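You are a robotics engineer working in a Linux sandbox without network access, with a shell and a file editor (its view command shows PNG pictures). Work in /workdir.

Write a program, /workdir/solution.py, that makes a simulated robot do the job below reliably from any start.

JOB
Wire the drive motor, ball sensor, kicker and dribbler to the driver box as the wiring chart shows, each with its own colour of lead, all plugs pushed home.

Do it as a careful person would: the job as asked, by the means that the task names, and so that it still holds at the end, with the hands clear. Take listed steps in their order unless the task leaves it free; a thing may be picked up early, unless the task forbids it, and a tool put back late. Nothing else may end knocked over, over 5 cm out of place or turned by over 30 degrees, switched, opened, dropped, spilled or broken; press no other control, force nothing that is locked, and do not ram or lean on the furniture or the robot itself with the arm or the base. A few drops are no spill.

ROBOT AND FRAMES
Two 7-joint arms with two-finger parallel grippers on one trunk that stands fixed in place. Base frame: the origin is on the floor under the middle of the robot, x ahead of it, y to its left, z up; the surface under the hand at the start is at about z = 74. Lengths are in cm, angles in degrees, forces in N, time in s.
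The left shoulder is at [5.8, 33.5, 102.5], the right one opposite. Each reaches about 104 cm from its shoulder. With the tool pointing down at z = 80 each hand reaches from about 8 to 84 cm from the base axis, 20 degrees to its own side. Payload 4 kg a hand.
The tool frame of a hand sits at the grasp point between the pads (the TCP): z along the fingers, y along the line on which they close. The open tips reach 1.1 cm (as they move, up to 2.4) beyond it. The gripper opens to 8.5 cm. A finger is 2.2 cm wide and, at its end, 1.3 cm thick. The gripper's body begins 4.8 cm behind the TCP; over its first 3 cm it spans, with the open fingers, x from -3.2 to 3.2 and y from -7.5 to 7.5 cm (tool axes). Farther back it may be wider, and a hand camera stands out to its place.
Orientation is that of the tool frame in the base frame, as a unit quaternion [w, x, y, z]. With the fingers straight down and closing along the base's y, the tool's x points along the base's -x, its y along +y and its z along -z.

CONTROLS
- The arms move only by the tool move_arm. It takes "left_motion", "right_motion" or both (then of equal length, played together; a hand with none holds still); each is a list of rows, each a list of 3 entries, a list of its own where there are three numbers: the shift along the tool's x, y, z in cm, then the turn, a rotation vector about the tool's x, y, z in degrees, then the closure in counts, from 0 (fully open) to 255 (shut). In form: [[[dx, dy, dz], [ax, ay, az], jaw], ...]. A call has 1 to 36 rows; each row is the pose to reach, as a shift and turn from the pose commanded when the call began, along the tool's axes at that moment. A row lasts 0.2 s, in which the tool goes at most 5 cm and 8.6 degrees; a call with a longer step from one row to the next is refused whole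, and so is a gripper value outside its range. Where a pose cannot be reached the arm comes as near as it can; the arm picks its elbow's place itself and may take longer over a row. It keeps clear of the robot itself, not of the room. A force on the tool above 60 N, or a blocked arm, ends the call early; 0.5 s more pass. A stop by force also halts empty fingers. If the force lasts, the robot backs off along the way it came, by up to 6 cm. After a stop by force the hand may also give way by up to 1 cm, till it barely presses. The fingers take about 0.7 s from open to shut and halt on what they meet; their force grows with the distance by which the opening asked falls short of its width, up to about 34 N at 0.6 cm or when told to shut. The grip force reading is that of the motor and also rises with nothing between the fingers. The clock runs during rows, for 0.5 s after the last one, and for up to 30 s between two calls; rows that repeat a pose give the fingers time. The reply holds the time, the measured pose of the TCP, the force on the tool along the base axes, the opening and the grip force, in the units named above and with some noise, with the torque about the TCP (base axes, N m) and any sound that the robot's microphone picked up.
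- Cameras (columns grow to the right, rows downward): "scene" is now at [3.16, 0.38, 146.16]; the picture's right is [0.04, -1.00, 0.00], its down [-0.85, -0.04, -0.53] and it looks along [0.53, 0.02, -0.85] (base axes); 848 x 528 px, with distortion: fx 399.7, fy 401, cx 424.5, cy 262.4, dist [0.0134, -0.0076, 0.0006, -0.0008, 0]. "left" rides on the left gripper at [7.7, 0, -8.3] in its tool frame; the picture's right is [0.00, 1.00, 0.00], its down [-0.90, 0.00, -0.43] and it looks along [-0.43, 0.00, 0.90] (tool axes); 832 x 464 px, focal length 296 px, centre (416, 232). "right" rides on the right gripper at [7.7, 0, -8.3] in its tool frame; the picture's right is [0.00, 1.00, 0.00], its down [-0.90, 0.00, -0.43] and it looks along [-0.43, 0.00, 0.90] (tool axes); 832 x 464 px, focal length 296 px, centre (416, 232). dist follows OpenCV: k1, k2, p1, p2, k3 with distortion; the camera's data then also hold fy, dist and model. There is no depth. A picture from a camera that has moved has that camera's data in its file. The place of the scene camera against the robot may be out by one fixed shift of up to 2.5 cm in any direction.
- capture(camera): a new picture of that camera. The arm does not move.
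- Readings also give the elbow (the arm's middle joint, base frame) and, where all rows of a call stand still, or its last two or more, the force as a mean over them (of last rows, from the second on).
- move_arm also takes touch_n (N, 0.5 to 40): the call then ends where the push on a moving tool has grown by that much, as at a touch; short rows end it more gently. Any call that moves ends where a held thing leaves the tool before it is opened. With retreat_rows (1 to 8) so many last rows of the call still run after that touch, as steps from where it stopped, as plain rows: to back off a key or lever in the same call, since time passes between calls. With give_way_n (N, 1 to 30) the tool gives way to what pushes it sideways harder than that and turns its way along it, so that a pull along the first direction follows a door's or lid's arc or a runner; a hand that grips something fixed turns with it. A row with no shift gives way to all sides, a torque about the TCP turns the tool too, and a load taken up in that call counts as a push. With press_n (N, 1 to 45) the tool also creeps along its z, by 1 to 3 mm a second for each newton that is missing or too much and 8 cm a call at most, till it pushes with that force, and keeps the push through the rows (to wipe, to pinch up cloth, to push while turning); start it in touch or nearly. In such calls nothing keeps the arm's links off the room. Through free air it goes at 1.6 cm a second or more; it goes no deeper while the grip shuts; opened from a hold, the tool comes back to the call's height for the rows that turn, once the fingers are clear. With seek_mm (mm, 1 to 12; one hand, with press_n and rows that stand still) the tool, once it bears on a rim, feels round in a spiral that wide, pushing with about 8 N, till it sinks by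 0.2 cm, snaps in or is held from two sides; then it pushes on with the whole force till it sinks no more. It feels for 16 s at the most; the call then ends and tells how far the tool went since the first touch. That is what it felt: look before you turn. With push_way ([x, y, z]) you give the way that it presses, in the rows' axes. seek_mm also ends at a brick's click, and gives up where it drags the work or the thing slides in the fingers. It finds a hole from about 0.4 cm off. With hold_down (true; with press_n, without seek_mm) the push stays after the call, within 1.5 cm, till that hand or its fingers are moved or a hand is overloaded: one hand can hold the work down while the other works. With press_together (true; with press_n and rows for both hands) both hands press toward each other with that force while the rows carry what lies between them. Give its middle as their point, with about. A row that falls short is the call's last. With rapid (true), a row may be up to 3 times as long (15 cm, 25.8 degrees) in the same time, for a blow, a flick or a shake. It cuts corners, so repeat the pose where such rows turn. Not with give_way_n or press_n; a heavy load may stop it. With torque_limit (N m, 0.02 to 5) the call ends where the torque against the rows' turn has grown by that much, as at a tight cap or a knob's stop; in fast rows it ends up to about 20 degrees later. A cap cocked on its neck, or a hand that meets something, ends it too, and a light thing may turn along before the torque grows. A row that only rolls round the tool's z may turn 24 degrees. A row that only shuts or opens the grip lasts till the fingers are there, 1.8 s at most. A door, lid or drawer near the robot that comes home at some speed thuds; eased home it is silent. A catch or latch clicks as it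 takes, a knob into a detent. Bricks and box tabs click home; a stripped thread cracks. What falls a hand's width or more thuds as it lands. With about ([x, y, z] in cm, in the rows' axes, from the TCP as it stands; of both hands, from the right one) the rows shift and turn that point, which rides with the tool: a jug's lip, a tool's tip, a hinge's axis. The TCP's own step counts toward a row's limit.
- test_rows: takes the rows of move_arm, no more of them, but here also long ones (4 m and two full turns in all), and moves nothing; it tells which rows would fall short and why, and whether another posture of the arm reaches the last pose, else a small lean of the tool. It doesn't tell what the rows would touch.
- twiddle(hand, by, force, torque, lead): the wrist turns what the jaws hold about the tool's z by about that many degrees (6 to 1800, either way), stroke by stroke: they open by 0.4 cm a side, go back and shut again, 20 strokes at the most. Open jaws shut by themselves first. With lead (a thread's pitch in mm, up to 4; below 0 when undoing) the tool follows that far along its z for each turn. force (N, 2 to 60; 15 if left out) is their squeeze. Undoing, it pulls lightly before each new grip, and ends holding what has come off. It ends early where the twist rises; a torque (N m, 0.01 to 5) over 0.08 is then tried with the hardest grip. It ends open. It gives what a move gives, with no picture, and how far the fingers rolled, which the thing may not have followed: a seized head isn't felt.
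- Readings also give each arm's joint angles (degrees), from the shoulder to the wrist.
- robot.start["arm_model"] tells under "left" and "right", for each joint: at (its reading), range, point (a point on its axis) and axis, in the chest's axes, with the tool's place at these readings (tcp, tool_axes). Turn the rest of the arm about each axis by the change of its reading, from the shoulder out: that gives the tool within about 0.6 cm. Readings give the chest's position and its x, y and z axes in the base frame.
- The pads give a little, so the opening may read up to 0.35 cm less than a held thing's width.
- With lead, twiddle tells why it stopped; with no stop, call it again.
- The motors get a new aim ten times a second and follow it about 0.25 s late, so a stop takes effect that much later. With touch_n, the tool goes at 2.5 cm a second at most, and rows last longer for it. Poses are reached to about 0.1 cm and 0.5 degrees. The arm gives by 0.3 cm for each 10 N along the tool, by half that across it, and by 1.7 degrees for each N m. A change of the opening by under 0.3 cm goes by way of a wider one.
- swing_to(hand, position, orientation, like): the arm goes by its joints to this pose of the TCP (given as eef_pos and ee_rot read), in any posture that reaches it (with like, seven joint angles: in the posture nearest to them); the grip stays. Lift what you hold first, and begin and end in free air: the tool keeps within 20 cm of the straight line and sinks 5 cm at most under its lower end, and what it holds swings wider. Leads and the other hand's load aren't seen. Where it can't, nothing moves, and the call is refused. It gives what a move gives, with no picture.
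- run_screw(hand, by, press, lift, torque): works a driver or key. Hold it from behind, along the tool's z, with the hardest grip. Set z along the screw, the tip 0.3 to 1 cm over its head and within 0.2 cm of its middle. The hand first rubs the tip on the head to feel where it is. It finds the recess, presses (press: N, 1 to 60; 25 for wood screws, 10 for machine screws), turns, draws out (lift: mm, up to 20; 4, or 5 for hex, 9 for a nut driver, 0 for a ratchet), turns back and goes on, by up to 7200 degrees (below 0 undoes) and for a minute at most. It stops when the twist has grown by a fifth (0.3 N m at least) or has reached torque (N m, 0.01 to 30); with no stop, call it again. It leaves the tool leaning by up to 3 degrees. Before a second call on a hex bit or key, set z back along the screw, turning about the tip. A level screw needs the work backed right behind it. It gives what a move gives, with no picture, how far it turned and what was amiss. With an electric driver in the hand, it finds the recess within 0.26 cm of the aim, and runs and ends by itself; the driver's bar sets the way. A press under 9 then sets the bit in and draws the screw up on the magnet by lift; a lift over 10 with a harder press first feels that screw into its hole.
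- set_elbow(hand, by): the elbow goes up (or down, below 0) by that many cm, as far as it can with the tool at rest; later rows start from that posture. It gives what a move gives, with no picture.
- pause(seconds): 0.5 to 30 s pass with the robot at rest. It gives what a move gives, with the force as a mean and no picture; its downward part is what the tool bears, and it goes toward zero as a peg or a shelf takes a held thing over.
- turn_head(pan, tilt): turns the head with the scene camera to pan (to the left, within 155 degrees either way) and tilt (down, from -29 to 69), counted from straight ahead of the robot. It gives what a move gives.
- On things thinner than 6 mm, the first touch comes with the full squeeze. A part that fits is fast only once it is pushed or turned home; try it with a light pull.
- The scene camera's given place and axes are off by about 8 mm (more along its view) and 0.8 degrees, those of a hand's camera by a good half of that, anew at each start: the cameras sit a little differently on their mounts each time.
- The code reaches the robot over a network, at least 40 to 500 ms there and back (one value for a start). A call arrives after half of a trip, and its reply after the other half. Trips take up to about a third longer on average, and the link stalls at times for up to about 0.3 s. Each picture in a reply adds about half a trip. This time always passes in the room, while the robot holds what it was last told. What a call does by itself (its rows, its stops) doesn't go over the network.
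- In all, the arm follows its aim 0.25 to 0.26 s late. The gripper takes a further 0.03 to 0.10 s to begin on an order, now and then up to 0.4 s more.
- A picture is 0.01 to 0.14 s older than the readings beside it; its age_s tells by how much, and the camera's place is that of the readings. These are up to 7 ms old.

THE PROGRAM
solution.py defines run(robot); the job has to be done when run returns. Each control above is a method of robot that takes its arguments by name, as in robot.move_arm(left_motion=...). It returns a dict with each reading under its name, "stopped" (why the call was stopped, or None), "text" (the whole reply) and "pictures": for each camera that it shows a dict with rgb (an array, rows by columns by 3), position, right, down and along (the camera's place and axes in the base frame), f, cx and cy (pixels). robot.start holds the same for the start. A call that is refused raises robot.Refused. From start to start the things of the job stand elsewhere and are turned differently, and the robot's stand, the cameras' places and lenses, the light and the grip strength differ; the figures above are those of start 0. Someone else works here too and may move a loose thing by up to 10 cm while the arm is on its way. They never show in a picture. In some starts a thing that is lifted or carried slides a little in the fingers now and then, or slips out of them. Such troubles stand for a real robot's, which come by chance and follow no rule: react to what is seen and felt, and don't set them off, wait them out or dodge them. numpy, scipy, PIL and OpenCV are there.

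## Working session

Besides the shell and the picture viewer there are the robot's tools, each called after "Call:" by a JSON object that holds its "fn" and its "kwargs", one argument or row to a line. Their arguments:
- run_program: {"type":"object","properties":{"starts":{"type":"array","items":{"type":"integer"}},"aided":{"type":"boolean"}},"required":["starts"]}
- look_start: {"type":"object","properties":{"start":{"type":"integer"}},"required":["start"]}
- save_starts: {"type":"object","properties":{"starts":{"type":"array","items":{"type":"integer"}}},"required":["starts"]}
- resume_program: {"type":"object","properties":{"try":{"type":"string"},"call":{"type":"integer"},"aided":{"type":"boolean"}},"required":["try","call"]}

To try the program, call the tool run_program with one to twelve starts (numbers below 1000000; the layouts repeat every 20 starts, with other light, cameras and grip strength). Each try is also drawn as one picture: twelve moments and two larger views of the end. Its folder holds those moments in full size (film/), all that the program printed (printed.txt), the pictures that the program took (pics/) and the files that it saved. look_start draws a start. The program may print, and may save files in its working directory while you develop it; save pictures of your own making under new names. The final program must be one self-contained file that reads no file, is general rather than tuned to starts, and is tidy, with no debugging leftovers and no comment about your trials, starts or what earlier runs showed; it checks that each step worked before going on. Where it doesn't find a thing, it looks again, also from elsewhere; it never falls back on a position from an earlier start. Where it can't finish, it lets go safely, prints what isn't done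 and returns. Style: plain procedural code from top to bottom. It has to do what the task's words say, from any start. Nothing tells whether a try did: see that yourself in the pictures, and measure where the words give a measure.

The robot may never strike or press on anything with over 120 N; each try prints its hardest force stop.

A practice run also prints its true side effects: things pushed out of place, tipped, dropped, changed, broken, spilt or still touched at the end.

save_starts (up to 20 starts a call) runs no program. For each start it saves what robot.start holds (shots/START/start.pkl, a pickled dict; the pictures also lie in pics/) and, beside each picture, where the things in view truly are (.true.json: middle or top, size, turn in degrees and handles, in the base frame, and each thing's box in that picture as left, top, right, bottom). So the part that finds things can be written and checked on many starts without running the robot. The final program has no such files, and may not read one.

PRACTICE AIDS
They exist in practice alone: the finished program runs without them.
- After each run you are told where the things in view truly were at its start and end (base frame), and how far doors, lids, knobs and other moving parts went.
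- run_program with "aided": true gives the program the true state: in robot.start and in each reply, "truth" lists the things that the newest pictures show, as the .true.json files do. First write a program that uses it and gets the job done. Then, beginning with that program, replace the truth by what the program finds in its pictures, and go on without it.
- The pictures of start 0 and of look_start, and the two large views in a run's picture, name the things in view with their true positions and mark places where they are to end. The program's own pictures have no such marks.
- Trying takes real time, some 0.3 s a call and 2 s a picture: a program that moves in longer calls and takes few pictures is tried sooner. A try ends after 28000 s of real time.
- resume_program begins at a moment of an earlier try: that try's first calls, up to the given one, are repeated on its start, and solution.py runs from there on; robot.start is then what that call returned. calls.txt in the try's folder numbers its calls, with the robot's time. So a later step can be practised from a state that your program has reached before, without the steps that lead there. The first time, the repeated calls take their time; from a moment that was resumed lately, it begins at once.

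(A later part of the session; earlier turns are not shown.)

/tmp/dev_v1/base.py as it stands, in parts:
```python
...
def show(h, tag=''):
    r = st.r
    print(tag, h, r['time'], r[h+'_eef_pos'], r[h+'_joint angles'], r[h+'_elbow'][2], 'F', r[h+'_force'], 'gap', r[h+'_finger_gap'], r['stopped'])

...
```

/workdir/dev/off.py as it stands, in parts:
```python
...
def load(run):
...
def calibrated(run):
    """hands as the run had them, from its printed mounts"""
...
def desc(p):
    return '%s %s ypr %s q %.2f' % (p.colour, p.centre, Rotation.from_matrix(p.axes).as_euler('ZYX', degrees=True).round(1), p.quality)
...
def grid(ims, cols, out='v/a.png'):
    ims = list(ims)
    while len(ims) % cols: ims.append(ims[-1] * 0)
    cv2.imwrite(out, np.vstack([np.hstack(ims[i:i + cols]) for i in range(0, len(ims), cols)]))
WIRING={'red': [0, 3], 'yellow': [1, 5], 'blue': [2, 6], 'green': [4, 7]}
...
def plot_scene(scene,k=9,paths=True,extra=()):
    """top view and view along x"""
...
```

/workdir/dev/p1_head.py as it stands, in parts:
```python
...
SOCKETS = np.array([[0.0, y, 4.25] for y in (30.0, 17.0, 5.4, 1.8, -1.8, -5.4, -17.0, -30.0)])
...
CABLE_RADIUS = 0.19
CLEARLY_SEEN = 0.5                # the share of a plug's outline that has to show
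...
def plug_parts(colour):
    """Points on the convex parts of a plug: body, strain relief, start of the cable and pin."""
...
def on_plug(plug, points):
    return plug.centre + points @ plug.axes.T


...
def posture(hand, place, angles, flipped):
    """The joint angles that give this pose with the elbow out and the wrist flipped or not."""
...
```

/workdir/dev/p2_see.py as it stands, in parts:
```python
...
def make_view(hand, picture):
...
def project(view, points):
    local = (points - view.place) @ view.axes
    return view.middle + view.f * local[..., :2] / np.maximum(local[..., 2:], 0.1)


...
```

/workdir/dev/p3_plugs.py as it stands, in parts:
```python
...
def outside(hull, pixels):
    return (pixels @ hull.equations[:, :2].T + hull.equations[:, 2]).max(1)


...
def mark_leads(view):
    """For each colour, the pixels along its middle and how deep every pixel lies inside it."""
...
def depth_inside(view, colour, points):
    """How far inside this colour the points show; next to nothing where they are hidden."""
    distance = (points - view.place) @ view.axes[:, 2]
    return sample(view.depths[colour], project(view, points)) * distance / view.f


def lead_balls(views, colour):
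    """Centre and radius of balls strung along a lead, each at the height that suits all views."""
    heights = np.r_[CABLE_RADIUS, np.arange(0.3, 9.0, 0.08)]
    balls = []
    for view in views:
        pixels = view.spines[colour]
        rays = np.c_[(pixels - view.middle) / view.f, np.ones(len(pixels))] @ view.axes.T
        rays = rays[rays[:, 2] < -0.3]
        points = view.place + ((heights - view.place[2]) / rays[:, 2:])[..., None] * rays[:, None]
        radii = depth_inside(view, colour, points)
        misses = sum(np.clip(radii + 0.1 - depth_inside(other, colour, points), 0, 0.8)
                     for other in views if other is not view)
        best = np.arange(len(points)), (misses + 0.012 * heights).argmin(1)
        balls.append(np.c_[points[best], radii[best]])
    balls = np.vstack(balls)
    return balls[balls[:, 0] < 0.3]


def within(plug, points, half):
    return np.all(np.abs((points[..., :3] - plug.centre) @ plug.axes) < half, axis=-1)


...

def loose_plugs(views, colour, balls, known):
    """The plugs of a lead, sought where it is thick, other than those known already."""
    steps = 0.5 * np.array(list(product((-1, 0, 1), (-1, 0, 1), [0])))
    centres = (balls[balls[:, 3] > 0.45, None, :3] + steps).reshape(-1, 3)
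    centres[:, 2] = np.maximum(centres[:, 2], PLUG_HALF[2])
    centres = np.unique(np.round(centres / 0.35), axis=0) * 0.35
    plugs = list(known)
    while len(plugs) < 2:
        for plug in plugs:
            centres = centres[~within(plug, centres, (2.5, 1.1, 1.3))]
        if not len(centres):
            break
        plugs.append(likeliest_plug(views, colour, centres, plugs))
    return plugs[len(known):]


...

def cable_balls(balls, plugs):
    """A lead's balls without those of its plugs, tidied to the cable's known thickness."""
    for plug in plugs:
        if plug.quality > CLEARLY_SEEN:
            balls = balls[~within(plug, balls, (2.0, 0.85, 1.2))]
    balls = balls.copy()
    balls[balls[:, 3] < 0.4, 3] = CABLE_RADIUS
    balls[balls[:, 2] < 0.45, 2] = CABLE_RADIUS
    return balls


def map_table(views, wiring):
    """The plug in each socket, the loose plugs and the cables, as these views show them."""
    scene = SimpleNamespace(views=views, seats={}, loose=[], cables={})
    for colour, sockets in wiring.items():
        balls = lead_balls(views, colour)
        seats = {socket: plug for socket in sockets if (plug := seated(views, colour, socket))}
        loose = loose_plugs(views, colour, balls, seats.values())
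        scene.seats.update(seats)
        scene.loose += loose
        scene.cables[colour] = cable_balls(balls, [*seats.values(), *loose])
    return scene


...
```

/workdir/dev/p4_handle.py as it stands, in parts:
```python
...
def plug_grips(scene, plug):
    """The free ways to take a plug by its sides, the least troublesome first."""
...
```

```bash
cd /workdir; grep -v -E "# pic|stopped|pushed|heard" runs/015_start1/printed.txt | sed 's/ T \[.*\]//' | cut -c1-130 | head -130
```

```text
  # hold [-0.28, 0.0, 2.13] 8.85 0.98 was [-0.27, 0.0, 2.1] 9.2
  # TRY nose
  # seek 180.7 out -0.11 yz [0.03, 0.03] ypr [-0.15, -0.79, -1.13] F [-6.16, -1.54, 1.64] SNAP
  # RESULT nose True
  # hold [-0.21, 0.0, 2.0] 9.09 0.92 was [-0.2, 0.0, 2.0] 10.0
  # TRY seek loop
  # seek 194.6 out -0.01 yz [0.01, 0.04] ypr [0.03, 2.1, -0.23] F [-7.07, -0.98, 1.47] SNAP
  # RESULT seek loop True
  # hold [-0.22, 0.0, 2.02] 9.64 1.0 was [-0.2, 0.0, 2.0] 10.0
  # TRY seek wiggle
  # seek 209.5 out 0.03 yz [0.05, 0.12] ypr [-0.05, 3.1, -0.92] F [-7.25, -0.88, 1.45] SNAP
  # RESULT seek wiggle True
  # hold [-0.22, 0.0, 2.06] 8.39 1.0 was [-0.2, 0.0, 2.0] 10.0
  # TRY seek wiggle give
  # seek 225.6 out 0.38 yz [0.02, 0.06] ypr [-0.04, 1.74, -1.03] F [-6.4, -1.52, 1.59] 
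  # wiggle 231.1 out -0.03 yz [0.01, 0.03] ypr [-0.17, 1.05, 0.13] F [-18.6, -0.52, -0.9] SNAP
  # RESULT seek wiggle give True
  # hold [-0.13, 0.0, 2.12] 8.75 0.96 was [-0.2, 0.0, 2.0] 10.0
  # TRY giving
  # giving 251.0 out -0.01 yz [0.06, 0.01] ypr [-1.22, -0.77, -0.12] F [-13.0, -1.41, -0.7] SNAP
  # RESULT giving True
  # hold [-0.28, 0.0, 2.01] 9.12 0.87 was [-0.2, 0.0, 2.0] 10.0
  # TRY loop
  #    loop 267.7 out 0.91 yz [0.02, 0.03] ypr [-0.28, -0.17, 0.14] F [-2.63, 0.35, -0.18] 
  #    loop 269.0 out 0.61 yz [0.0, 0.02] ypr [-0.1, 0.17, -0.45] F [-2.51, -0.16, 0.76] 
  #    loop 270.2 out 0.53 yz [-0.02, 0.03] ypr [0.19, 0.06, 0.33] F [-4.2, 0.63, 1.05] 
  #    loop 271.4 out 0.43 yz [0.01, 0.03] ypr [0.17, 0.17, 0.11] F [-7.62, -0.8, 2.21] 
  #    loop 272.7 out 0.35 yz [0.03, 0.04] ypr [-0.34, 0.28, -0.54] F [-11.11, -2.0, 1.79] 
  #    loop 273.9 out 0.04 yz [-0.01, 0.01] ypr [0.42, -0.17, 0.31] F [-8.93, 0.06, 0.26] SNAP
  # RESULT loop True
  # hold [-0.18, -0.0, 2.04] 8.04 1.0 was [-0.2, 0.0, 2.0] 10.0
  # TRY seek giving
  # seek 298.5 out 0.31 yz [0.08, 0.15] ypr [-1.33, 3.09, -2.36] F [-8.61, -0.19, 1.37] 
  # giving 300.7 out 0.17 yz [0.12, 0.1] ypr [-2.81, 1.9, -2.49] F [-19.2, -0.42, -0.1] 
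  # RESULT seek giving False
  # hold [-0.15, -0.0, 2.02] 6.04 0.98 was [-0.18, -0.0, 2.04] 8.04
  # TRY seek8 loop
  # seek 315.9 out 0.54 yz [0.0, 0.13] ypr [0.41, 0.43, 0.33] F [-6.87, -0.08, 2.19] 
  #    loop 317.2 out 0.54 yz [0.02, 0.12] ypr [0.05, 0.31, 0.0] F [-0.19, 0.66, -0.19] 
  #    loop 318.4 out 0.54 yz [0.01, 0.11] ypr [0.27, 0.2, -0.24] F [-6.31, -0.57, 1.19] 
  #    loop 319.6 out 0.53 yz [0.03, 0.11] ypr [-0.17, 0.2, 0.24] F [-9.49, -1.22, 2.24] 
  #    loop 320.9 out 0.48 yz [-0.02, 0.15] ypr [0.04, 0.43, -0.11] F [-13.83, -2.0, 2.41] 
  #    loop 322.1 out 0.41 yz [0.02, 0.11] ypr [0.16, 0.2, -0.12] F [-15.77, -1.87, 3.04] 
  #    loop 323.4 out 0.34 yz [0.03, 0.1] ypr [-0.06, -0.03, 0.01] F [-18.91, -1.88, 2.25] 
  #    loop 324.6 out 0.11 yz [0.04, 0.09] ypr [-0.06, 0.08, 0.01] F [-20.71, -2.12, 1.44] 
  #    loop 325.8 out 0.07 yz [0.04, 0.09] ypr [0.06, -0.15, 0.11] F [-16.56, -0.49, 0.25] SNAP
  # RESULT seek8 loop True
  # hold [-0.08, -0.0, 2.17] 7.52 1.0 was [-0.2, 0.0, 2.0] 10.0
  # TRY nose
  # seek 345.5 out -0.1 yz [0.04, -0.0] ypr [-0.25, -0.63, -1.24] F [-6.54, -1.32, 1.52] SNAP
  # RESULT nose True
  # hold [-0.21, -0.0, 1.99] 9.1 0.85 was [-0.2, 0.0, 2.0] 10.0
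  # TRY seek loop
  # seek 362.3 out 0.12 yz [0.06, 0.11] ypr [-0.34, 3.01, -1.48] F [-8.25, -1.17, 1.29] 
  #    loop 363.5 out 0.1 yz [-0.02, -0.0] ypr [0.4, 0.26, 0.09] F [-0.86, 0.54, -0.17] 
  #    loop 364.8 out 0.1 yz [0.01, -0.02] ypr [-0.17, -0.08, 0.13] F [-5.04, 0.31, 2.16] 
  #    loop 366.0 out 0.04 yz [0.01, -0.0] ypr [-0.06, 0.15, 0.01] F [-8.85, -0.17, 2.35] SNAP
  # RESULT seek loop True
  # hold [-0.17, -0.0, 2.0] 9.4 0.91 was [-0.2, 0.0, 2.0] 10.0
  # TRY seek wiggle
  # seek 383.1 out -0.0 yz [0.02, 0.08] ypr [-0.24, 2.86, -0.56] F [-7.77, -1.14, 1.33] SNAP
  # RESULT seek wiggle True
  # hold [-0.1, 0.0, 2.05] 9.34 0.88 was [-0.2, 0.0, 2.0] 10.0
  # TRY seek wiggle give
  # seek 399.2 out 0.01 yz [0.03, 0.12] ypr [-0.04, 3.15, -0.8] F [-7.94, -0.73, 1.41] SNAP
  # RESULT seek wiggle give True
  # hold [-0.09, 0.0, 1.99] 9.67 0.94 was [-0.2, 0.0, 2.0] 10.0
  # TRY giving
  # giving 413.6 out -0.0 yz [0.05, -0.02] ypr [-0.8, -0.09, -0.5] F [-16.0, -0.81, 1.4] SNAP
  # RESULT giving True
  # hold [-0.21, 0.0, 2.01] 9.16 0.83 was [-0.2, 0.0, 2.0] 10.0
  # TRY loop
  #    loop 428.3 out 1.03 yz [0.01, 0.04] ypr [-0.05, 0.1, 0.12] F [-2.62, 0.24, 0.56] 
  #    loop 429.5 out 0.73 yz [0.01, 0.03] ypr [-0.05, 0.1, 0.12] F [-3.31, 0.25, 0.75] 
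  #    loop 430.8 out 0.6 yz [-0.01, 0.03] ypr [0.35, -0.13, -0.6] F [-5.24, -1.47, 1.85] 
  #    loop 432.0 out 0.52 yz [0.0, 0.05] ypr [-0.05, 0.44, 0.12] F [-8.4, -0.6, 1.26] 
  #    loop 433.2 out 0.44 yz [0.01, 0.02] ypr [0.15, 0.1, -0.12] F [-9.91, -1.35, 0.97] 
  #    loop 434.5 out 0.12 yz [0.01, 0.03] ypr [-0.28, -0.24, 0.14] F [-8.86, -0.1, 0.6] SNAP
  # RESULT loop True
  # hold [-0.19, -0.0, 2.05] 7.74 0.98 was [-0.2, 0.0, 2.0] 10.0
  # TRY seek giving
  # seek 450.9 out 0.34 yz [0.01, 0.1] ypr [0.18, 1.43, 0.22] F [-7.45, -0.7, 2.4] 
  # giving 453.1 out -0.06 yz [0.05, 0.05] ypr [-1.31, 0.4, 0.32] F [-14.1, 0.39, -1.5] SNAP
  # RESULT seek giving True
  # hold [-0.18, 0.0, 2.05] 8.46 0.92 was [-0.2, 0.0, 2.0] 10.0
  # TRY seek8 loop
  # seek 474.2 out 0.4 yz [0.0, 0.03] ypr [0.17, 0.31, 0.11] F [-6.88, 0.27, 2.16] 
  #    loop 475.4 out 0.4 yz [0.0, 0.02] ypr [0.17, 0.31, 0.11] F [-0.56, -0.33, 0.07] 
  #    loop 476.7 out 0.4 yz [-0.0, 0.01] ypr [0.16, 0.08, -0.01] F [-5.76, -1.18, 1.72] 
  #    loop 477.9 out 0.4 yz [0.02, 0.01] ypr [-0.31, 0.08, -0.2] F [-9.03, -1.55, 2.42] 
  #    loop 479.2 out 0.11 yz [0.0, 0.0] ypr [0.4, 0.08, 0.09] F [-10.43, -1.87, 3.09] 
  #    loop 480.4 out 0.02 yz [0.02, 0.01] ypr [0.05, 0.2, -0.0] F [-10.18, -0.6, 0.17] SNAP
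  # RESULT seek8 loop True
All eight plugs are home.
  # wall 496 cpu 6
```

```bash
cd /workdir; cat > dev/show.sh <<'E'
#!/bin/bash
# show.sh RUN FROM_TIME TO_TIME
awk -v a=$2 -v b=$3 '/# survey/{t=$3} t>=a && t<=b' /workdir/runs/$1/printed.txt | grep -v -E "out of reach.*(joint 6|joint 5, 6) at|it sank and bears again, or is held from two sides; the commanded" | sed -E "s/ ypr / /; s/'(place|angles|gap|room|cost|point|length|note_end)': //g; s/, 'end_angles.*//; s/ it sank.*//; s/, approached as far as the arm can//" | awk '/# pic/{printf "(p%s c%s) ", $3,$5; next} {print}' | cut -c1-170
E
chmod +x dev/show.sh; dev/show.sh 013_start5 0 2000 | grep -v -E "# (down|first|gap|hold|pushed|grip|close|seat)|snap"
```

```text
(p0 c14) (p1 c17) (p2 c19) (p3 c21) (p4 c23) (p5 c25) (p6 c27) left camera set on the sockets to 0.10 px
  # mount [-0.54, 1.03, 0.84, 0.12, -0.0, 0.1] [59.02, 4.97, 74.06] 0.08 [-0.11, 0.02, 0.01] [8, 8, 5, 5, 5, 6, 6]
(p7 c40) (p8 c43) (p9 c45) (p10 c47) (p11 c49) (p12 c51) (p13 c53) right camera set on the sockets to 0.10 px
  # mount [0.03, 0.14, -0.14, -0.11, -0.18, -0.07] [59.0, 5.0, 74.13] 0.07 [0.12, -0.02, -0.08] [8, 8, 5, 5, 5, 6, 7]
(p14 c57)   # likeness [[0.62, 0.17, 0.11, 0.26], [0.11, 0.8, 0.13, 0.1], [0.09, 0.08, 0.94, -0.05], [0.15, 0.03, -0.01, 0.8]] 1.02
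  # likeness [[0.34, 0.94, 0.51, 0.01], [-0.14, -0.13, 0.06, 0.97], [0.95, 0.3, 0.1, -0.02], [0.02, 0.55, 0.96, 0.09]] 0.84
{'red': [0, 3], 'yellow': [1, 5], 'blue': [2, 6], 'green': [4, 7]}
(p15 c61) (p16 c63) (p17 c65)   # survey 129.8 {} 
      red [-26.57, 11.78, 0.54] [-106.9, -1.0, -2.3] q 0.99 
      red [-21.57, 10.26, 0.68] [-106.8, -2.4, -1.4] q 1.00 
      yellow [-11.48, -12.04, 0.65] [109.6, -2.0, -1.2] q 1.00 
      yellow [-16.39, -13.8, 0.64] [109.6, -1.9, 2.5] q 1.00 
      blue [-12.87, 14.72, 0.67] [-113.6, -1.9, 0.1] q 1.00 
      blue [-8.1, 12.64, 0.68] [-113.5, -1.0, 1.1] q 1.00 
      green [-20.08, -6.04, 0.7] [76.1, -2.2, 1.8] q 1.00 
      green [-25.13, -4.78, 0.7] [76.3, -2.5, 2.8] q 0.99
plug_in green with the right hand 7 None
  # step True 2.41 [-20.08, -6.04, 0.7] {[-20.23, -6.65, 2.67], [76.1, 12.16, 0.0], 3.0, 1.69, 0.0
(p21 c93) (p22 c95) (p23 c97)   # survey 199.3 {7: np.float64(-0.04)} 
      red [-26.56, 11.77, 0.6] [-106.8, -0.5, -2.5] q 0.99 
      red [-21.57, 10.26, 0.71] [-106.7, -2.4, -1.1] q 1.00 
      yellow [-16.39, -13.78, 0.67] [109.5, -1.5, 2.7] q 1.00 
      yellow [-11.49, -12.01, 0.68] [109.8, -1.7, -1.1] q 1.00 
      blue [-12.89, 14.7, 0.73] [-113.9, -2.0, 1.0] q 1.00 
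      blue [-8.12, 12.64, 0.74] [-113.7, -1.8, 0.5] q 1.00 
      green [-24.94, -4.86, 0.67] [91.6, -1.6, 4.7] q 0.99
drag_free yellow with the right hand None [-22. -24.  -0.]
  # step True 4.03 [-11.49, -12.01, 0.68] {[-9.98, -16.12, 2.37], [110.17, 0.0, 0.0], 1.6, 0.95, 0.36, [-9.98, -16.12, 0.32], 4.4, [-18.52, -21.31, 0.0]}
(p24 c101)   # cable grip [-9.99, -16.29, 2.37] [110.24, 0.0, 0.0] 1.11 4.55
  # stopped 105 stopped in row 10 (right hand): the force on the tool changed by as much as was asked; the commanded pose now 
  # dragged True [-22.07, -24.28, 4.44] 0.26 [0.0, -0.7, 0.1]
(p25 c117) (p26 c119) (p27 c121)   # survey 255.9 {7: np.float64(-0.03)} 
      red [-26.57, 11.76, 0.6] [-106.9, -0.9, -2.1] q 1.00 
      red [-21.58, 10.24, 0.68] [-106.8, -2.1, -0.3] q 0.99 
      yellow [-24.89, -21.09, 0.94] [150.5, 3.8, -0.5] q 0.91 
      yellow [-16.24, -14.8, 0.68] [96.8, -1.5, 0.3] q 1.00 
      blue [-12.9, 14.69, 0.71] [-113.7, -1.7, 0.4] q 1.00 
      blue [-8.12, 12.64, 0.68] [-113.7, -1.5, 0.4] q 1.00 
      green [-24.93, -4.87, 0.71] [92.2, -2.2, 4.3] q 1.00
plug_in green with the right hand 4 None
  # step True 2.29 [-24.93, -4.87, 0.71] {[-24.9, -5.5, 2.67], [92.22, 12.2, 0.0], 3.0, 2.28, 0.0
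  # FAILED
(p29 c129) (p30 c131) (p31 c133)   # survey 285.2 {7: np.float64(-0.04)} 
      red [-26.57, 11.77, 0.61] [-106.9, -0.6, -1.6] q 0.99 
      red [-21.58, 10.25, 0.7] [-106.9, -2.5, -0.8] q 1.00 
      yellow [-24.91, -21.11, 0.89] [150.1, 3.2, -0.5] q 0.92 
      yellow [-16.25, -14.79, 0.73] [96.7, -1.4, 0.3] q 1.00 
      blue [-8.12, 12.64, 0.7] [-113.5, -1.3, 0.6] q 1.00 
      blue [-12.89, 14.71, 0.7] [-113.5, -1.5, -0.9] q 1.00 
      green [-24.94, -4.87, 0.72] [92.4, -1.3, 4.5] q 1.00
plug_in yellow with the right hand 5 None
  # step True 1.95 [-16.25, -14.79, 0.73] {[-16.18, -15.38, 2.66], [96.72, 11.44, 0.0], 3.0, 2.29, 0.0
(p35 c158) (p36 c160) (p37 c163)   # survey 352.6 {5: np.float64(-0.06), 7: np.float64(-0.04)} 
      red [-26.56, 11.8, 0.52] [-106.9, -0.4, -1.4] q 0.99 
      red [-21.57, 10.27, 0.62] [-106.7, -1.1, -0.7] q 0.99 
      yellow [-24.89, -21.1, 0.88] [150.2, 3.5, -0.7] q 0.91 
      blue [-12.87, 14.73, 0.63] [-113.6, -2.2, -1.5] q 0.99 
      blue [-8.09, 12.66, 0.63] [-113.8, -2.1, 0.3] q 0.99 
      green [-24.92, -4.87, 0.68] [92.3, -2.6, 3.7] q 1.00
drag_free blue with the left hand None [-22.   4.   0.]
  # step True 4.29 [-8.09, 12.66, 0.63] {[-5.44, 18.78, 2.37], [-113.86, 0.0, 0.0], 1.6, 1.41, 0.46, [-5.44, 18.78, 0.19], 6.7, [-16.54, 7.87, 0.0]}
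(p38 c172)   # cable grip [-5.89, 17.78, 2.37] [-112.62, 0.0, 0.0] 1.36 5.65
  # dragged True [-21.96, 3.83, 4.67] 0.32 [0.6, 0.7, -0.3]
  # stopped 181 stopped in row 4 (left hand): the force on the tool changed by as much as was asked; the commanded pose now li
(p39 c189)   # 191 left hand out of reach: row 1
(p40 c192) (p41 c195)   # survey 431.7 {5: np.float64(-0.04), 7: np.float64(0.01)} 
      red [-26.61, 11.79, 0.6] [-106.9, -1.1, -0.1] q 0.98 
      red [-21.61, 10.29, 0.67] [-106.5, -3.7, -0.7] q 0.75 
      yellow [-25.06, -21.32, 0.93] [-148.4, 5.9, 3.9] q 0.89 
      blue [-23.65, -0.04, 0.94] [-123.8, 7.4, -1.4] q 0.98 
      blue [-20.02, 5.42, 0.66] [-86.1, -3.6, -1.5] q 0.81 
      green [-25.15, -5.1, 0.67] [100.0, -2.5, 1.8] q 0.95
plug_in blue with the left hand 6 None
  # step True 2.88 [-23.65, -0.04, 0.94] {[-23.49, 0.2, 2.82], [-123.81, 2.57, 0.0], 3.0, 2.28, 0.0
(p45 c223)   # 225 left hand out of reach: row 1
(p46 c226) (p47 c229)   # survey 509.3 {5: np.float64(-0.01), 6: np.float64(-0.04), 7: np.float64(-0.0)} 
      red [-26.59, 11.77, 0.65] [-106.7, -0.9, 0.4] q 0.98 
      red [-21.61, 10.26, 0.72] [-106.7, -2.2, -0.3] q 1.00 
      yellow [-25.04, -21.29, 1.0] [-148.6, 5.0, 3.6] q 0.91 
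      blue [-30.64, -3.83, 0.79] [-166.7, -2.0, -0.7] q 0.96 
      green [-25.13, -5.08, 0.74] [99.7, -2.7, 2.2] q 0.99
plug_in blue with the left hand 2 None
  # step True 3.05 [-30.64, -3.83, 0.79] {[-30.05, -3.69, 2.67], [-166.67, 11.97, 0.0], 3.0, 2.29, 0.0
(p51 c257)   # 259 left hand out of reach: row 1
(p52 c260) (p53 c263)   # survey 586.8 {2: np.float64(-0.04), 5: np.float64(-0.01), 6: np.float64(0.0), 7: np.float64(0.02)} 
      red [-26.61, 11.76, 0.68] [-106.8, -1.3, 0.7] q 0.97 
      red [-21.63, 10.26, 0.75] [-106.6, -3.2, -0.6] q 0.99 
      yellow [-25.07, -21.29, 0.95] [-148.8, 4.9, 4.6] q 0.91 
      green [-25.15, -5.09, 0.76] [98.9, -1.9, 2.1] q 0.99
plug_in yellow with the left hand 1 None
  # step True 4.18 [-25.07, -21.29, 0.95] {[-24.73, -21.09, 3.18], [-148.81, 5.13, 0.0], 3.0, 0.11, 1.68
  # FAILED
(p58 c305)   # 307 left hand out of reach: row 1
(p59 c308) (p60 c311)   # survey 706.9 {2: np.float64(-0.05), 5: np.float64(-0.01), 6: np.float64(-0.0), 7: np.float64(0.02)} 
      red [-26.62, 11.77, 0.63] [-106.8, -1.3, 0.2] q 0.99 
      red [-21.64, 10.26, 0.68] [-106.8, -1.7, -0.9] q 0.97 
      yellow [-21.04, -12.19, 0.69] [-47.7, -1.5, -3.3] q 1.00 
      green [-25.15, -5.14, 0.69] [98.7, -0.4, 1.4] q 0.99
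plug_in green with the right hand 4 None
  # step True 4.64 [-25.15, -5.14, 0.69] {[-25.07, -5.7, 2.65], [98.7, 10.39, 0.0], 3.0, 1.48, 0.0
(p64 c343) (p65 c345) (p66 c347)   # survey 780.3 {2: np.float64(-0.12), 4: np.float64(-0.07), 5: np.float64(-0.05), 6: np.float64(-0.09), 7: np.float64(-0.03)} 
      red [-26.55, 11.77, 0.64] [-107.0, -0.9, -2.5] q 1.00 
      red [-21.57, 10.24, 0.75] [-106.8, -1.4, -1.1] q 0.99 
      yellow [-20.97, -12.18, 0.68] [-48.0, -2.3, -3.8] q 1.00
drag_free red with the right hand None [-32.  24.   0.]
  # step True 5.28 [-21.57, 10.24, 0.75] {[-20.27, 14.49, 2.37], [-107.34, 0.0, 0.0], 1.6, 1.01, 0.39, [-20.27, 14.49, 0.39], 4.47, [-28.71, 20.98, 0.0]}
  # 351 right hand out of reach: row 1
(p67 c353)   # cable grip [-20.31, 14.53, 2.37] [-106.52, 0.0, 0.0] 1.04 4.5
  # 361 right hand out of reach: row 6 (row 6: joint 5, 7 at its end (1 is at the shoulder); short by 2.6 cm and 1.0 degrees)
  # dragged False [-27.83, 20.71, 4.3] 0.24 [-0.4, 0.4, -0.1]
  # FAILED
(p68 c369) (p69 c371) (p70 c374)   # survey 837.7 {2: np.float64(-0.13), 4: np.float64(-0.09), 5: np.float64(-0.06), 6: np.float64(-0.09), 7: np.float64(-0.05)} 
      red [-26.04, 14.68, 0.65] [-94.1, -3.3, -1.5] q 1.00 
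      red [-29.44, 16.84, 0.68] [-116.1, 1.1, -0.1] q 0.99 
      yellow [-20.96, -12.17, 0.68] [-47.6, -1.8, -1.1] q 1.00
drag_free yellow with the right hand None [-26.   8.   0.]
  # step True 6.07 [-20.96, -12.17, 0.68] {[-18.09, -9.31, 2.37], [158.11, 0.0, 0.0], 1.6, 0.67, 0.9, [-18.09, -9.31, 0.88], 10.65, [-23.02, -2.22, 0.0]}
(p71 c380)   # FAILED
(p72 c386) (p73 c388) (p74 c390)   # survey 874.9 {2: np.float64(-0.12), 4: np.float64(-0.07), 5: np.float64(-0.06), 6: np.float64(-0.08), 7: np.float64(-0.03)} 
      red [-26.06, 14.66, 0.62] [-94.0, -1.0, 1.8] q 0.99 
      red [-29.46, 16.87, 0.59] [-116.0, 1.6, 0.5] q 1.00 
      yellow [-20.98, -12.18, 0.65] [-47.9, -2.4, -2.9] q 1.00
drag_free red with the left hand None [-32.  44.   0.]
  # step True 7.47 [-26.06, 14.66, 0.62] {[-25.34, 31.19, 2.55], [-92.04, 12.0, 0.0], 1.6, 0.67, 1.38, [-25.36, 30.7, 0.19], 16.11}
(p75 c399)   # cable grip [-25.37, 30.69, 2.37] [-92.15, 0.0, 0.0] 0.69 16.13
  # dragged True [-32.25, 43.81, 4.23] 0.35 [-0.2, -0.5, 0.3]
(p76 c416) (p77 c418) (p78 c421)   # survey 938.8 {2: np.float64(-0.07), 4: np.float64(-0.04), 5: np.float64(-0.02), 6: np.float64(-0.04), 7: np.float64(0.02)} 
      red [-27.82, 28.52, 0.66] [-71.2, -1.3, -0.3] q 0.97 
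      red [-30.23, 27.2, 0.57] [-91.4, 0.7, 1.4] q 0.95 
      yellow [-21.03, -12.15, 0.68] [-48.0, -1.4, -3.8] q 0.99
drag_free red with the left hand None [-20.  40.   0.]
  # step True 8.68 [-30.23, 27.2, 0.57] {[-29.7, 34.32, 2.55], [-93.18, 12.0, 0.0], 1.6, 0.03, 2.31, [-29.73, 33.83, 0.19], 6.78, [-24.9, 35.31, 0.0]}
(p79 c428)   # FAILED
(p80 c434) (p81 c437) (p82 c440)   # survey 974.9 {2: np.float64(-0.07), 4: np.float64(-0.03), 5: np.float64(-0.03), 6: np.float64(-0.03), 7: np.float64(0.0)} 
      red [-27.82, 28.51, 0.67] [-71.0, -0.7, -0.4] q 0.97 
      red [-30.24, 27.19, 0.56] [-91.1, 0.8, -0.9] q 0.94 
      yellow [-21.03, -12.15, 0.72] [-47.9, -1.8, -3.1] q 1.00
Not done: no loose plug can be taken.
  # wall 1190 cpu 192
```

```bash
cd /workdir; cat > /tmp/t12.py <<'E'
exec(open('/workdir/dev/off.py').read())
hands,log,pics=calibrated('013_start5')
views=[mark_leads(make_view(hands[pics[k].cam],pics[k].pic)) for k in (64,65,66)]
scene=map_table(views,WIRING)
for p in scene.loose:
    g=plug_grips(scene,p); print(desc(p),len(g))
    if not g: continue
    g=g[0]
    for h in hands.values():
        for fl in (True,False):
            print('  ',h.name,fl,posture(h,g.place,g.angles,fl).round(0),*[posture(h,SOCKETS[s]+[-2,0,2],g.end_angles,fl).round(0) for s in WIRING[p.colour]])
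start,log,pics=load('013_start5')
print({k:[(j['range']) for j in v['joints']] if 'joints' in v else v.keys() for k,v in start['arm_model'].items()})
E
python3 /tmp/t12.py; cat dev/kin.py
```

```text
red [-26.56  11.77   0.65] ypr [-107.    -0.9   -2.5] q 1.00 0
red [-21.58  10.25   0.75] ypr [-106.8   -1.4   -1.1] q 0.99 0
yellow [-20.97 -12.17   0.69] ypr [-48.   -2.3  -3.8] q 1.00 0
{'left': dict_keys(['at', 'range', 'point', 'axis', 'slides', 'tcp', 'tool_axes']), 'right': dict_keys(['at', 'range', 'point', 'axis', 'slides', 'tcp', 'tool_axes'])}
exec(open('/workdir/dev/off.py').read())
st=pickle.load(open('shots/0/start.pkl','rb'))
AM=st['arm_model']
CH=np.array([0,0,102.46])
def fk(side,q):
    m=AM[side]
    R=np.eye(3); t=np.zeros(3); pts=[];axs=[]
    for p,ax,at,a in zip(m['point'],m['axis'],m['at'],q):
        p=R@np.array(p)+t; ax=R@np.array(ax); ax/=np.linalg.norm(ax)
        pts.append(p+CH);axs.append(ax)
        Rj=Rotation.from_rotvec(ax*np.radians(a-at)).as_matrix()
        R=Rj@R; t=Rj@(t-p)+p
    return R@np.array(m['tcp'])+t+CH, R@np.array(m['tool_axes']).T, np.array(pts),np.array(axs)
def jac(side,q):
    p,R,pts,axs=fk(side,q)
    return np.r_[np.cross(axs,(p-pts)/100).T,axs.T],p,R,pts
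def step_to(side,q,P,A,it=4):
    q=np.array(q,float)
    for _ in range(it):
        J,p,R,_=jac(side,q)
        e=np.r_[(P-p)/100,Rotation.from_matrix(A@R.T).as_rotvec()]
        q+=np.degrees(J.T@np.linalg.solve(J@J.T+1e-5*np.eye(6),e))
    return q
def swivel(side,q):
    p,R,pts,axs=fk(side,q); s,e,w=pts[1],pts[3],pts[5]
    u=(w-s)/np.linalg.norm(w-s); up=Z-u*u[2]; up/=np.linalg.norm(up); out=np.cross(up,u)*(1 if side=='left' else -1)
    return np.degrees(np.arctan2((e-s)@out,(e-s)@up))
```

```bash
cd /workdir; cat > /tmp/t12.py <<'E'
exec(open('/workdir/dev/off.py').read())
hands,log,pics=calibrated('013_start5')
ims=[]
for ks in ((64,65,66),(15,16,17)):
  views=[mark_leads(make_view(hands[pics[k].cam],pics[k].pic)) for k in ks]
  scene=map_table(views,WIRING)
  for p in scene.loose:
    g=plug_grips(scene,p); print(desc(p),len(g))
    for c,b in scene.cables.items():
        loc=(b[:,:3]-p.centre)@p.axes
        m=(np.abs(loc[:,0])<1.5)&(np.abs(loc[:,1])<2.5)
        if m.any(): print('   ',c,np.c_[loc[m],b[m,3]].round(2).tolist()[:8], m.sum())
  ims.append(plot_scene(scene))
grid(ims,1)
E
python3 /tmp/t12.py
```

```text
red [-26.56  11.77   0.65] ypr [-107.    -0.9   -2.5] q 1.00 0
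    red [[-0.71, 0.19, 1.28, 0.44], [-0.69, 0.23, 1.52, 0.19], [-0.67, 0.27, 1.76, 0.19], [-0.76, 0.28, 1.92, 0.19]] 4
red [-21.58  10.25   0.75] ypr [-106.8   -1.4   -1.1] q 0.99 0
    red [[-0.73, 0.05, 1.25, 0.43], [-0.62, 0.08, 1.73, 0.19], [-0.66, 0.09, 1.89, 0.19], [-0.62, 0.09, 2.13, 0.19]] 4
yellow [-20.97 -12.17   0.69] ypr [-48.   -2.3  -3.8] q 1.00 0
red [-26.57  11.79   0.55] ypr [-106.9   -1.    -2.4] q 0.99 0
    red [[-0.68, 0.17, 1.29, 0.45], [-0.74, 0.24, 1.53, 0.19], [-0.86, 0.25, 1.54, 0.19], [-0.87, 0.28, 1.7, 0.19]] 4
red [-21.58  10.26   0.66] ypr [-106.8   -2.2   -1.4] q 1.00 0
    red [[-0.57, 0.05, 1.66, 0.19], [-0.68, 0.08, 1.75, 0.19]] 2
yellow [-11.48 -12.04   0.65] ypr [109.6  -1.9  -1.2] q 1.00 0
    yellow [[-0.71, 0.15, 1.36, 0.19], [-0.63, 0.18, 2.16, 0.19], [-0.62, 0.17, 1.99, 0.19], [-0.58, 0.18, 1.83, 0.19], [-0.7, 0.22, 2.32, 0.19], [-0.68, 0.18, 2.16, 0.19]] 6
yellow [-16.39 -13.8    0.64] ypr [109.6  -1.9   2.5] q 1.00 0
    yellow [[-0.71, 0.05, 1.68, 0.19], [-0.76, 0.04, 1.44, 0.19], [-0.51, 0.08, 2.39, 0.19], [-0.51, 0.08, 2.23, 0.19], [-0.45, 0.08, 2.71, 0.19], [-0.52, 0.07, 2.47, 0.19]] 6
blue [-12.88  14.73   0.67] ypr [-113.6   -1.8    0.1] q 1.00 0
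    blue [[-0.59, -0.04, 1.41, 0.19], [-0.58, -0.04, 1.57, 0.19]] 2
blue [-8.11 12.64  0.69] ypr [-113.5   -1.     1.1] q 1.00 0
    blue [[-0.56, -0.18, 1.31, 0.19], [-0.39, -0.26, 1.95, 0.19], [-0.32, -0.3, 2.1, 0.19]] 3
green [-20.08  -6.04   0.7 ] ypr [76.1 -2.2  1.8] q 1.00 57
green [-25.14  -4.78   0.71] ypr [76.3 -2.5  2.8] q 0.99 57
```

View /workdir/v/a.png

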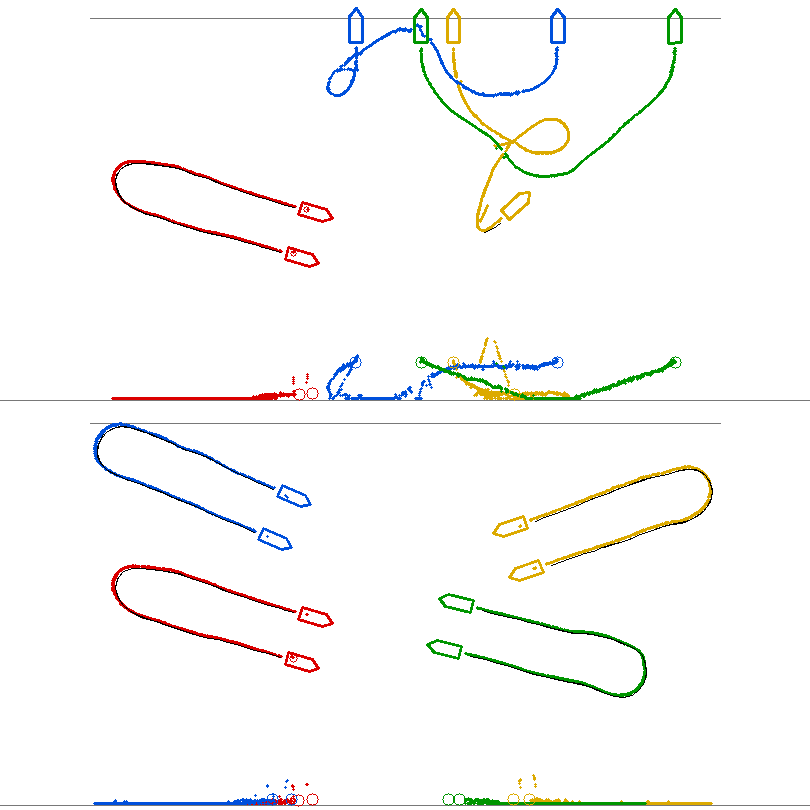

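```bash
cd /workdir; python3 - <<'E'
p='dev/p3_plugs.py'; s=open(p).read()
old=s[s.index('def lead_balls'):s.index('def within')]
new='''def lead_balls(views, colour, plugs=()):
    """Centre and radius of balls strung along a lead, each at the height that suits all views.

    What shows within the outline of these plugs is left out.
    """
    heights = np.r_[CABLE_RADIUS, np.arange(0.3, 9.0, 0.08)]
    balls = []
    for view in views:
        pixels = view.spines[colour]
        for plug, part in product(plugs, plug_parts(colour)[:2]):
            pixels = pixels[outside(ConvexHull(project(view, on_plug(plug, part))), pixels) > 1]
        rays = np.c_[(pixels - view.middle) / view.f, np.ones(len(pixels))] @ view.axes.T
        rays = rays[rays[:, 2] < -0.3]
        points = view.place + ((heights - view.place[2]) / rays[:, 2:])[..., None] * rays[:, None]
        radii = depth_inside(view, colour, points)
        misses = sum(np.clip(radii + 0.1 - depth_inside(other, colour, points), 0, 0.8)
                     for other in views if other is not view)
        best = np.arange(len(points)), (misses + 0.012 * heights).argmin(1)
        balls.append(np.c_[points[best], radii[best]])
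    balls = np.vstack(balls)
    return balls[balls[:, 0] < 0.3]


'''
s=s.replace(old,new)
old=s[s.index('def cable_balls'):s.index('def map_table')]
new='''def cable_balls(views, colour, plugs):
    """A lead's balls without those of its plugs, tidied to the cable's known thickness."""
    balls = lead_balls(views, colour, [plug for plug in plugs if plug.quality > CLEARLY_SEEN])
    balls[balls[:, 3] < 0.4, 3] = CABLE_RADIUS
    balls[balls[:, 2] < 0.45, 2] = CABLE_RADIUS
    return balls


'''
s=s.replace(old,new)
s=s.replace("""        balls = lead_balls(views, colour)
        seats""","""        seats""").replace("loose_plugs(views, colour, balls, seats.values())","loose_plugs(views, colour, seats.values())").replace("cable_balls(balls, [*seats.values(), *loose])","cable_balls(views, colour, [*seats.values(), *loose])")
s=s.replace('''def loose_plugs(views, colour, balls, known):
    """The plugs of a lead, sought where it is thick, other than those known already."""
''','''def loose_plugs(views, colour, known):
    """The plugs of a lead, sought where it is thick, other than those known already."""
    balls = lead_balls(views, colour, known)
''')
open(p,'w').write(s)
E
cat > /tmp/t12.py <<'E'
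exec(open('/workdir/dev/off.py').read())
hands,log,pics=calibrated('013_start5')
ims=[]
for ks in ((64,65,66),(15,16,17),(80,81,82)):
  views=[mark_leads(make_view(hands[pics[k].cam],pics[k].pic)) for k in ks]
  scene=map_table(views,WIRING)
  for p in scene.loose:
    g=plug_grips(scene,p); print(desc(p),len(g))
    for c,b in scene.cables.items():
        loc=(b[:,:3]-p.centre)@p.axes
        m=(np.abs(loc[:,0])<2.5)&(np.abs(loc[:,1])<3.5)
        if m.any() and not g: print('   ',c,np.c_[loc[m],b[m,3]].round(1).tolist()[::3], m.sum())
  ims.append(plot_scene(scene))
a=cv2.resize(pics[81].pic['rgb'][::-1,::-1,::-1],(810,405))
grid(ims+[a],2)
E
python3 /tmp/t12.py
```

```text
red [-26.56  11.77   0.65] ypr [-107.    -0.9   -2.5] q 1.00 57
red [-21.58  10.25   0.75] ypr [-106.8   -1.4   -1.1] q 0.99 57
yellow [-20.97 -12.17   0.69] ypr [-48.   -2.3  -3.8] q 1.00 0
    yellow [[-2.5, 1.5, 5.7, 0.2], [-2.3, 1.5, 6.1, 0.2], [-2.0, 1.6, 6.4, 0.2], [-1.8, 3.2, 0.6, 0.2], [-1.6, 3.3, 0.5, 0.2], [-1.4, 3.4, 0.5, 0.2], [-2.4, 2.9, 0.7, 0.2], [-2.0, 3.1, 0.6, 0.2], [-1.8, 3.2, 0.6, 0.2], [-1.5, 3.4, 0.5, 0.2], [-2.5, 2.8, 0.7, 0.2], [-2.1, 3.0, 0.7, 0.2], [-1.8, 3.2, 0.6, 0.2], [-1.4, 3.4, 0.6, 0.2]] 42
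red [-26.57  11.79   0.55] ypr [-106.9   -1.    -2.4] q 0.99 60
red [-21.58  10.26   0.66] ypr [-106.8   -2.2   -1.4] q 1.00 57
yellow [-11.48 -12.04   0.65] ypr [109.6  -1.9  -1.2] q 1.00 57
yellow [-16.39 -13.8    0.64] ypr [109.6  -1.9   2.5] q 1.00 60
blue [-12.88  14.73   0.67] ypr [-113.6   -1.8    0.1] q 1.00 57
blue [-8.11 12.64  0.69] ypr [-113.5   -1.     1.1] q 1.00 57
green [-20.08  -6.04   0.7 ] ypr [76.1 -2.2  1.8] q 1.00 57
green [-25.14  -4.78   0.71] ypr [76.3 -2.5  2.8] q 0.99 57
red [-27.83  28.51   0.67] ypr [-71.   -0.7  -0.4] q 0.97 0
    red [[-2.2, -1.8, -0.5, 0.2], [-2.2, -1.8, -0.5, 0.2], [-1.0, -2.0, 1.1, 0.2], [-0.2, -2.0, 1.9, 0.2], [0.1, -2.1, 2.5, 0.2], [0.2, -2.0, 2.9, 0.2], [0.5, -2.1, 3.4, 0.2], [-0.1, -2.0, 2.2, 0.2], [0.2, -2.1, 2.7, 0.2], [0.3, -2.1, 3.1, 0.2], [0.6, -2.1, 3.6, 0.2], [1.2, -2.1, 4.3, 0.2], [1.4, -2.1, 4.8, 0.2], [1.3, -2.1, 4.6, 0.2], [1.7, -2.1, 5.2, 0.2], [2.1, -2.1, 5.8, 0.2]] 46
red [-30.25  27.2    0.56] ypr [-91.1   0.6  -1.1] q 0.93 0
    red [[-1.6, 0.2, 1.2, 0.2], [-0.9, 0.4, 2.1, 0.2], [-0.6, 0.4, 2.6, 0.2], [-0.5, 0.5, 3.0, 0.2], [-0.3, 0.6, 3.5, 0.2], [-0.8, 0.4, 2.3, 0.2], [-0.6, 0.5, 2.8, 0.2], [-0.4, 0.5, 3.2, 0.2], [-0.1, 0.6, 3.7, 0.2], [0.3, 0.8, 4.5, 0.2], [0.6, 0.8, 5.0, 0.2], [0.5, 0.8, 4.8, 0.2], [0.8, 0.9, 5.4, 0.2], [1.2, 1.0, 6.0, 0.2]] 40
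yellow [-21.03 -12.15   0.72] ypr [-47.9  -1.7  -3. ] q 1.00 0
    yellow [[-2.5, 2.8, 0.7, 0.2], [-2.3, 3.0, 0.7, 0.2], [-2.2, 3.0, 0.6, 0.2], [-1.9, 3.1, 0.5, 0.2], [-1.9, 3.2, 0.6, 0.2], [-1.6, 3.3, 0.4, 0.2], [-1.5, 3.4, 0.5, 0.2], [-2.3, 1.8, 4.8, 0.2], [-2.3, 2.9, 0.6, 0.2], [-2.0, 3.1, 0.5, 0.2], [-1.7, 3.3, 0.4, 0.2], [-1.5, 3.4, 0.4, 0.2], [-2.4, 1.8, 4.8, 0.2], [-2.1, 1.9, 5.0, 0.2], [-1.8, 1.9, 5.5, 0.2], [-1.7, 3.3, 0.4, 0.2], [-1.4, 3.5, 0.5, 0.2]] 49
```

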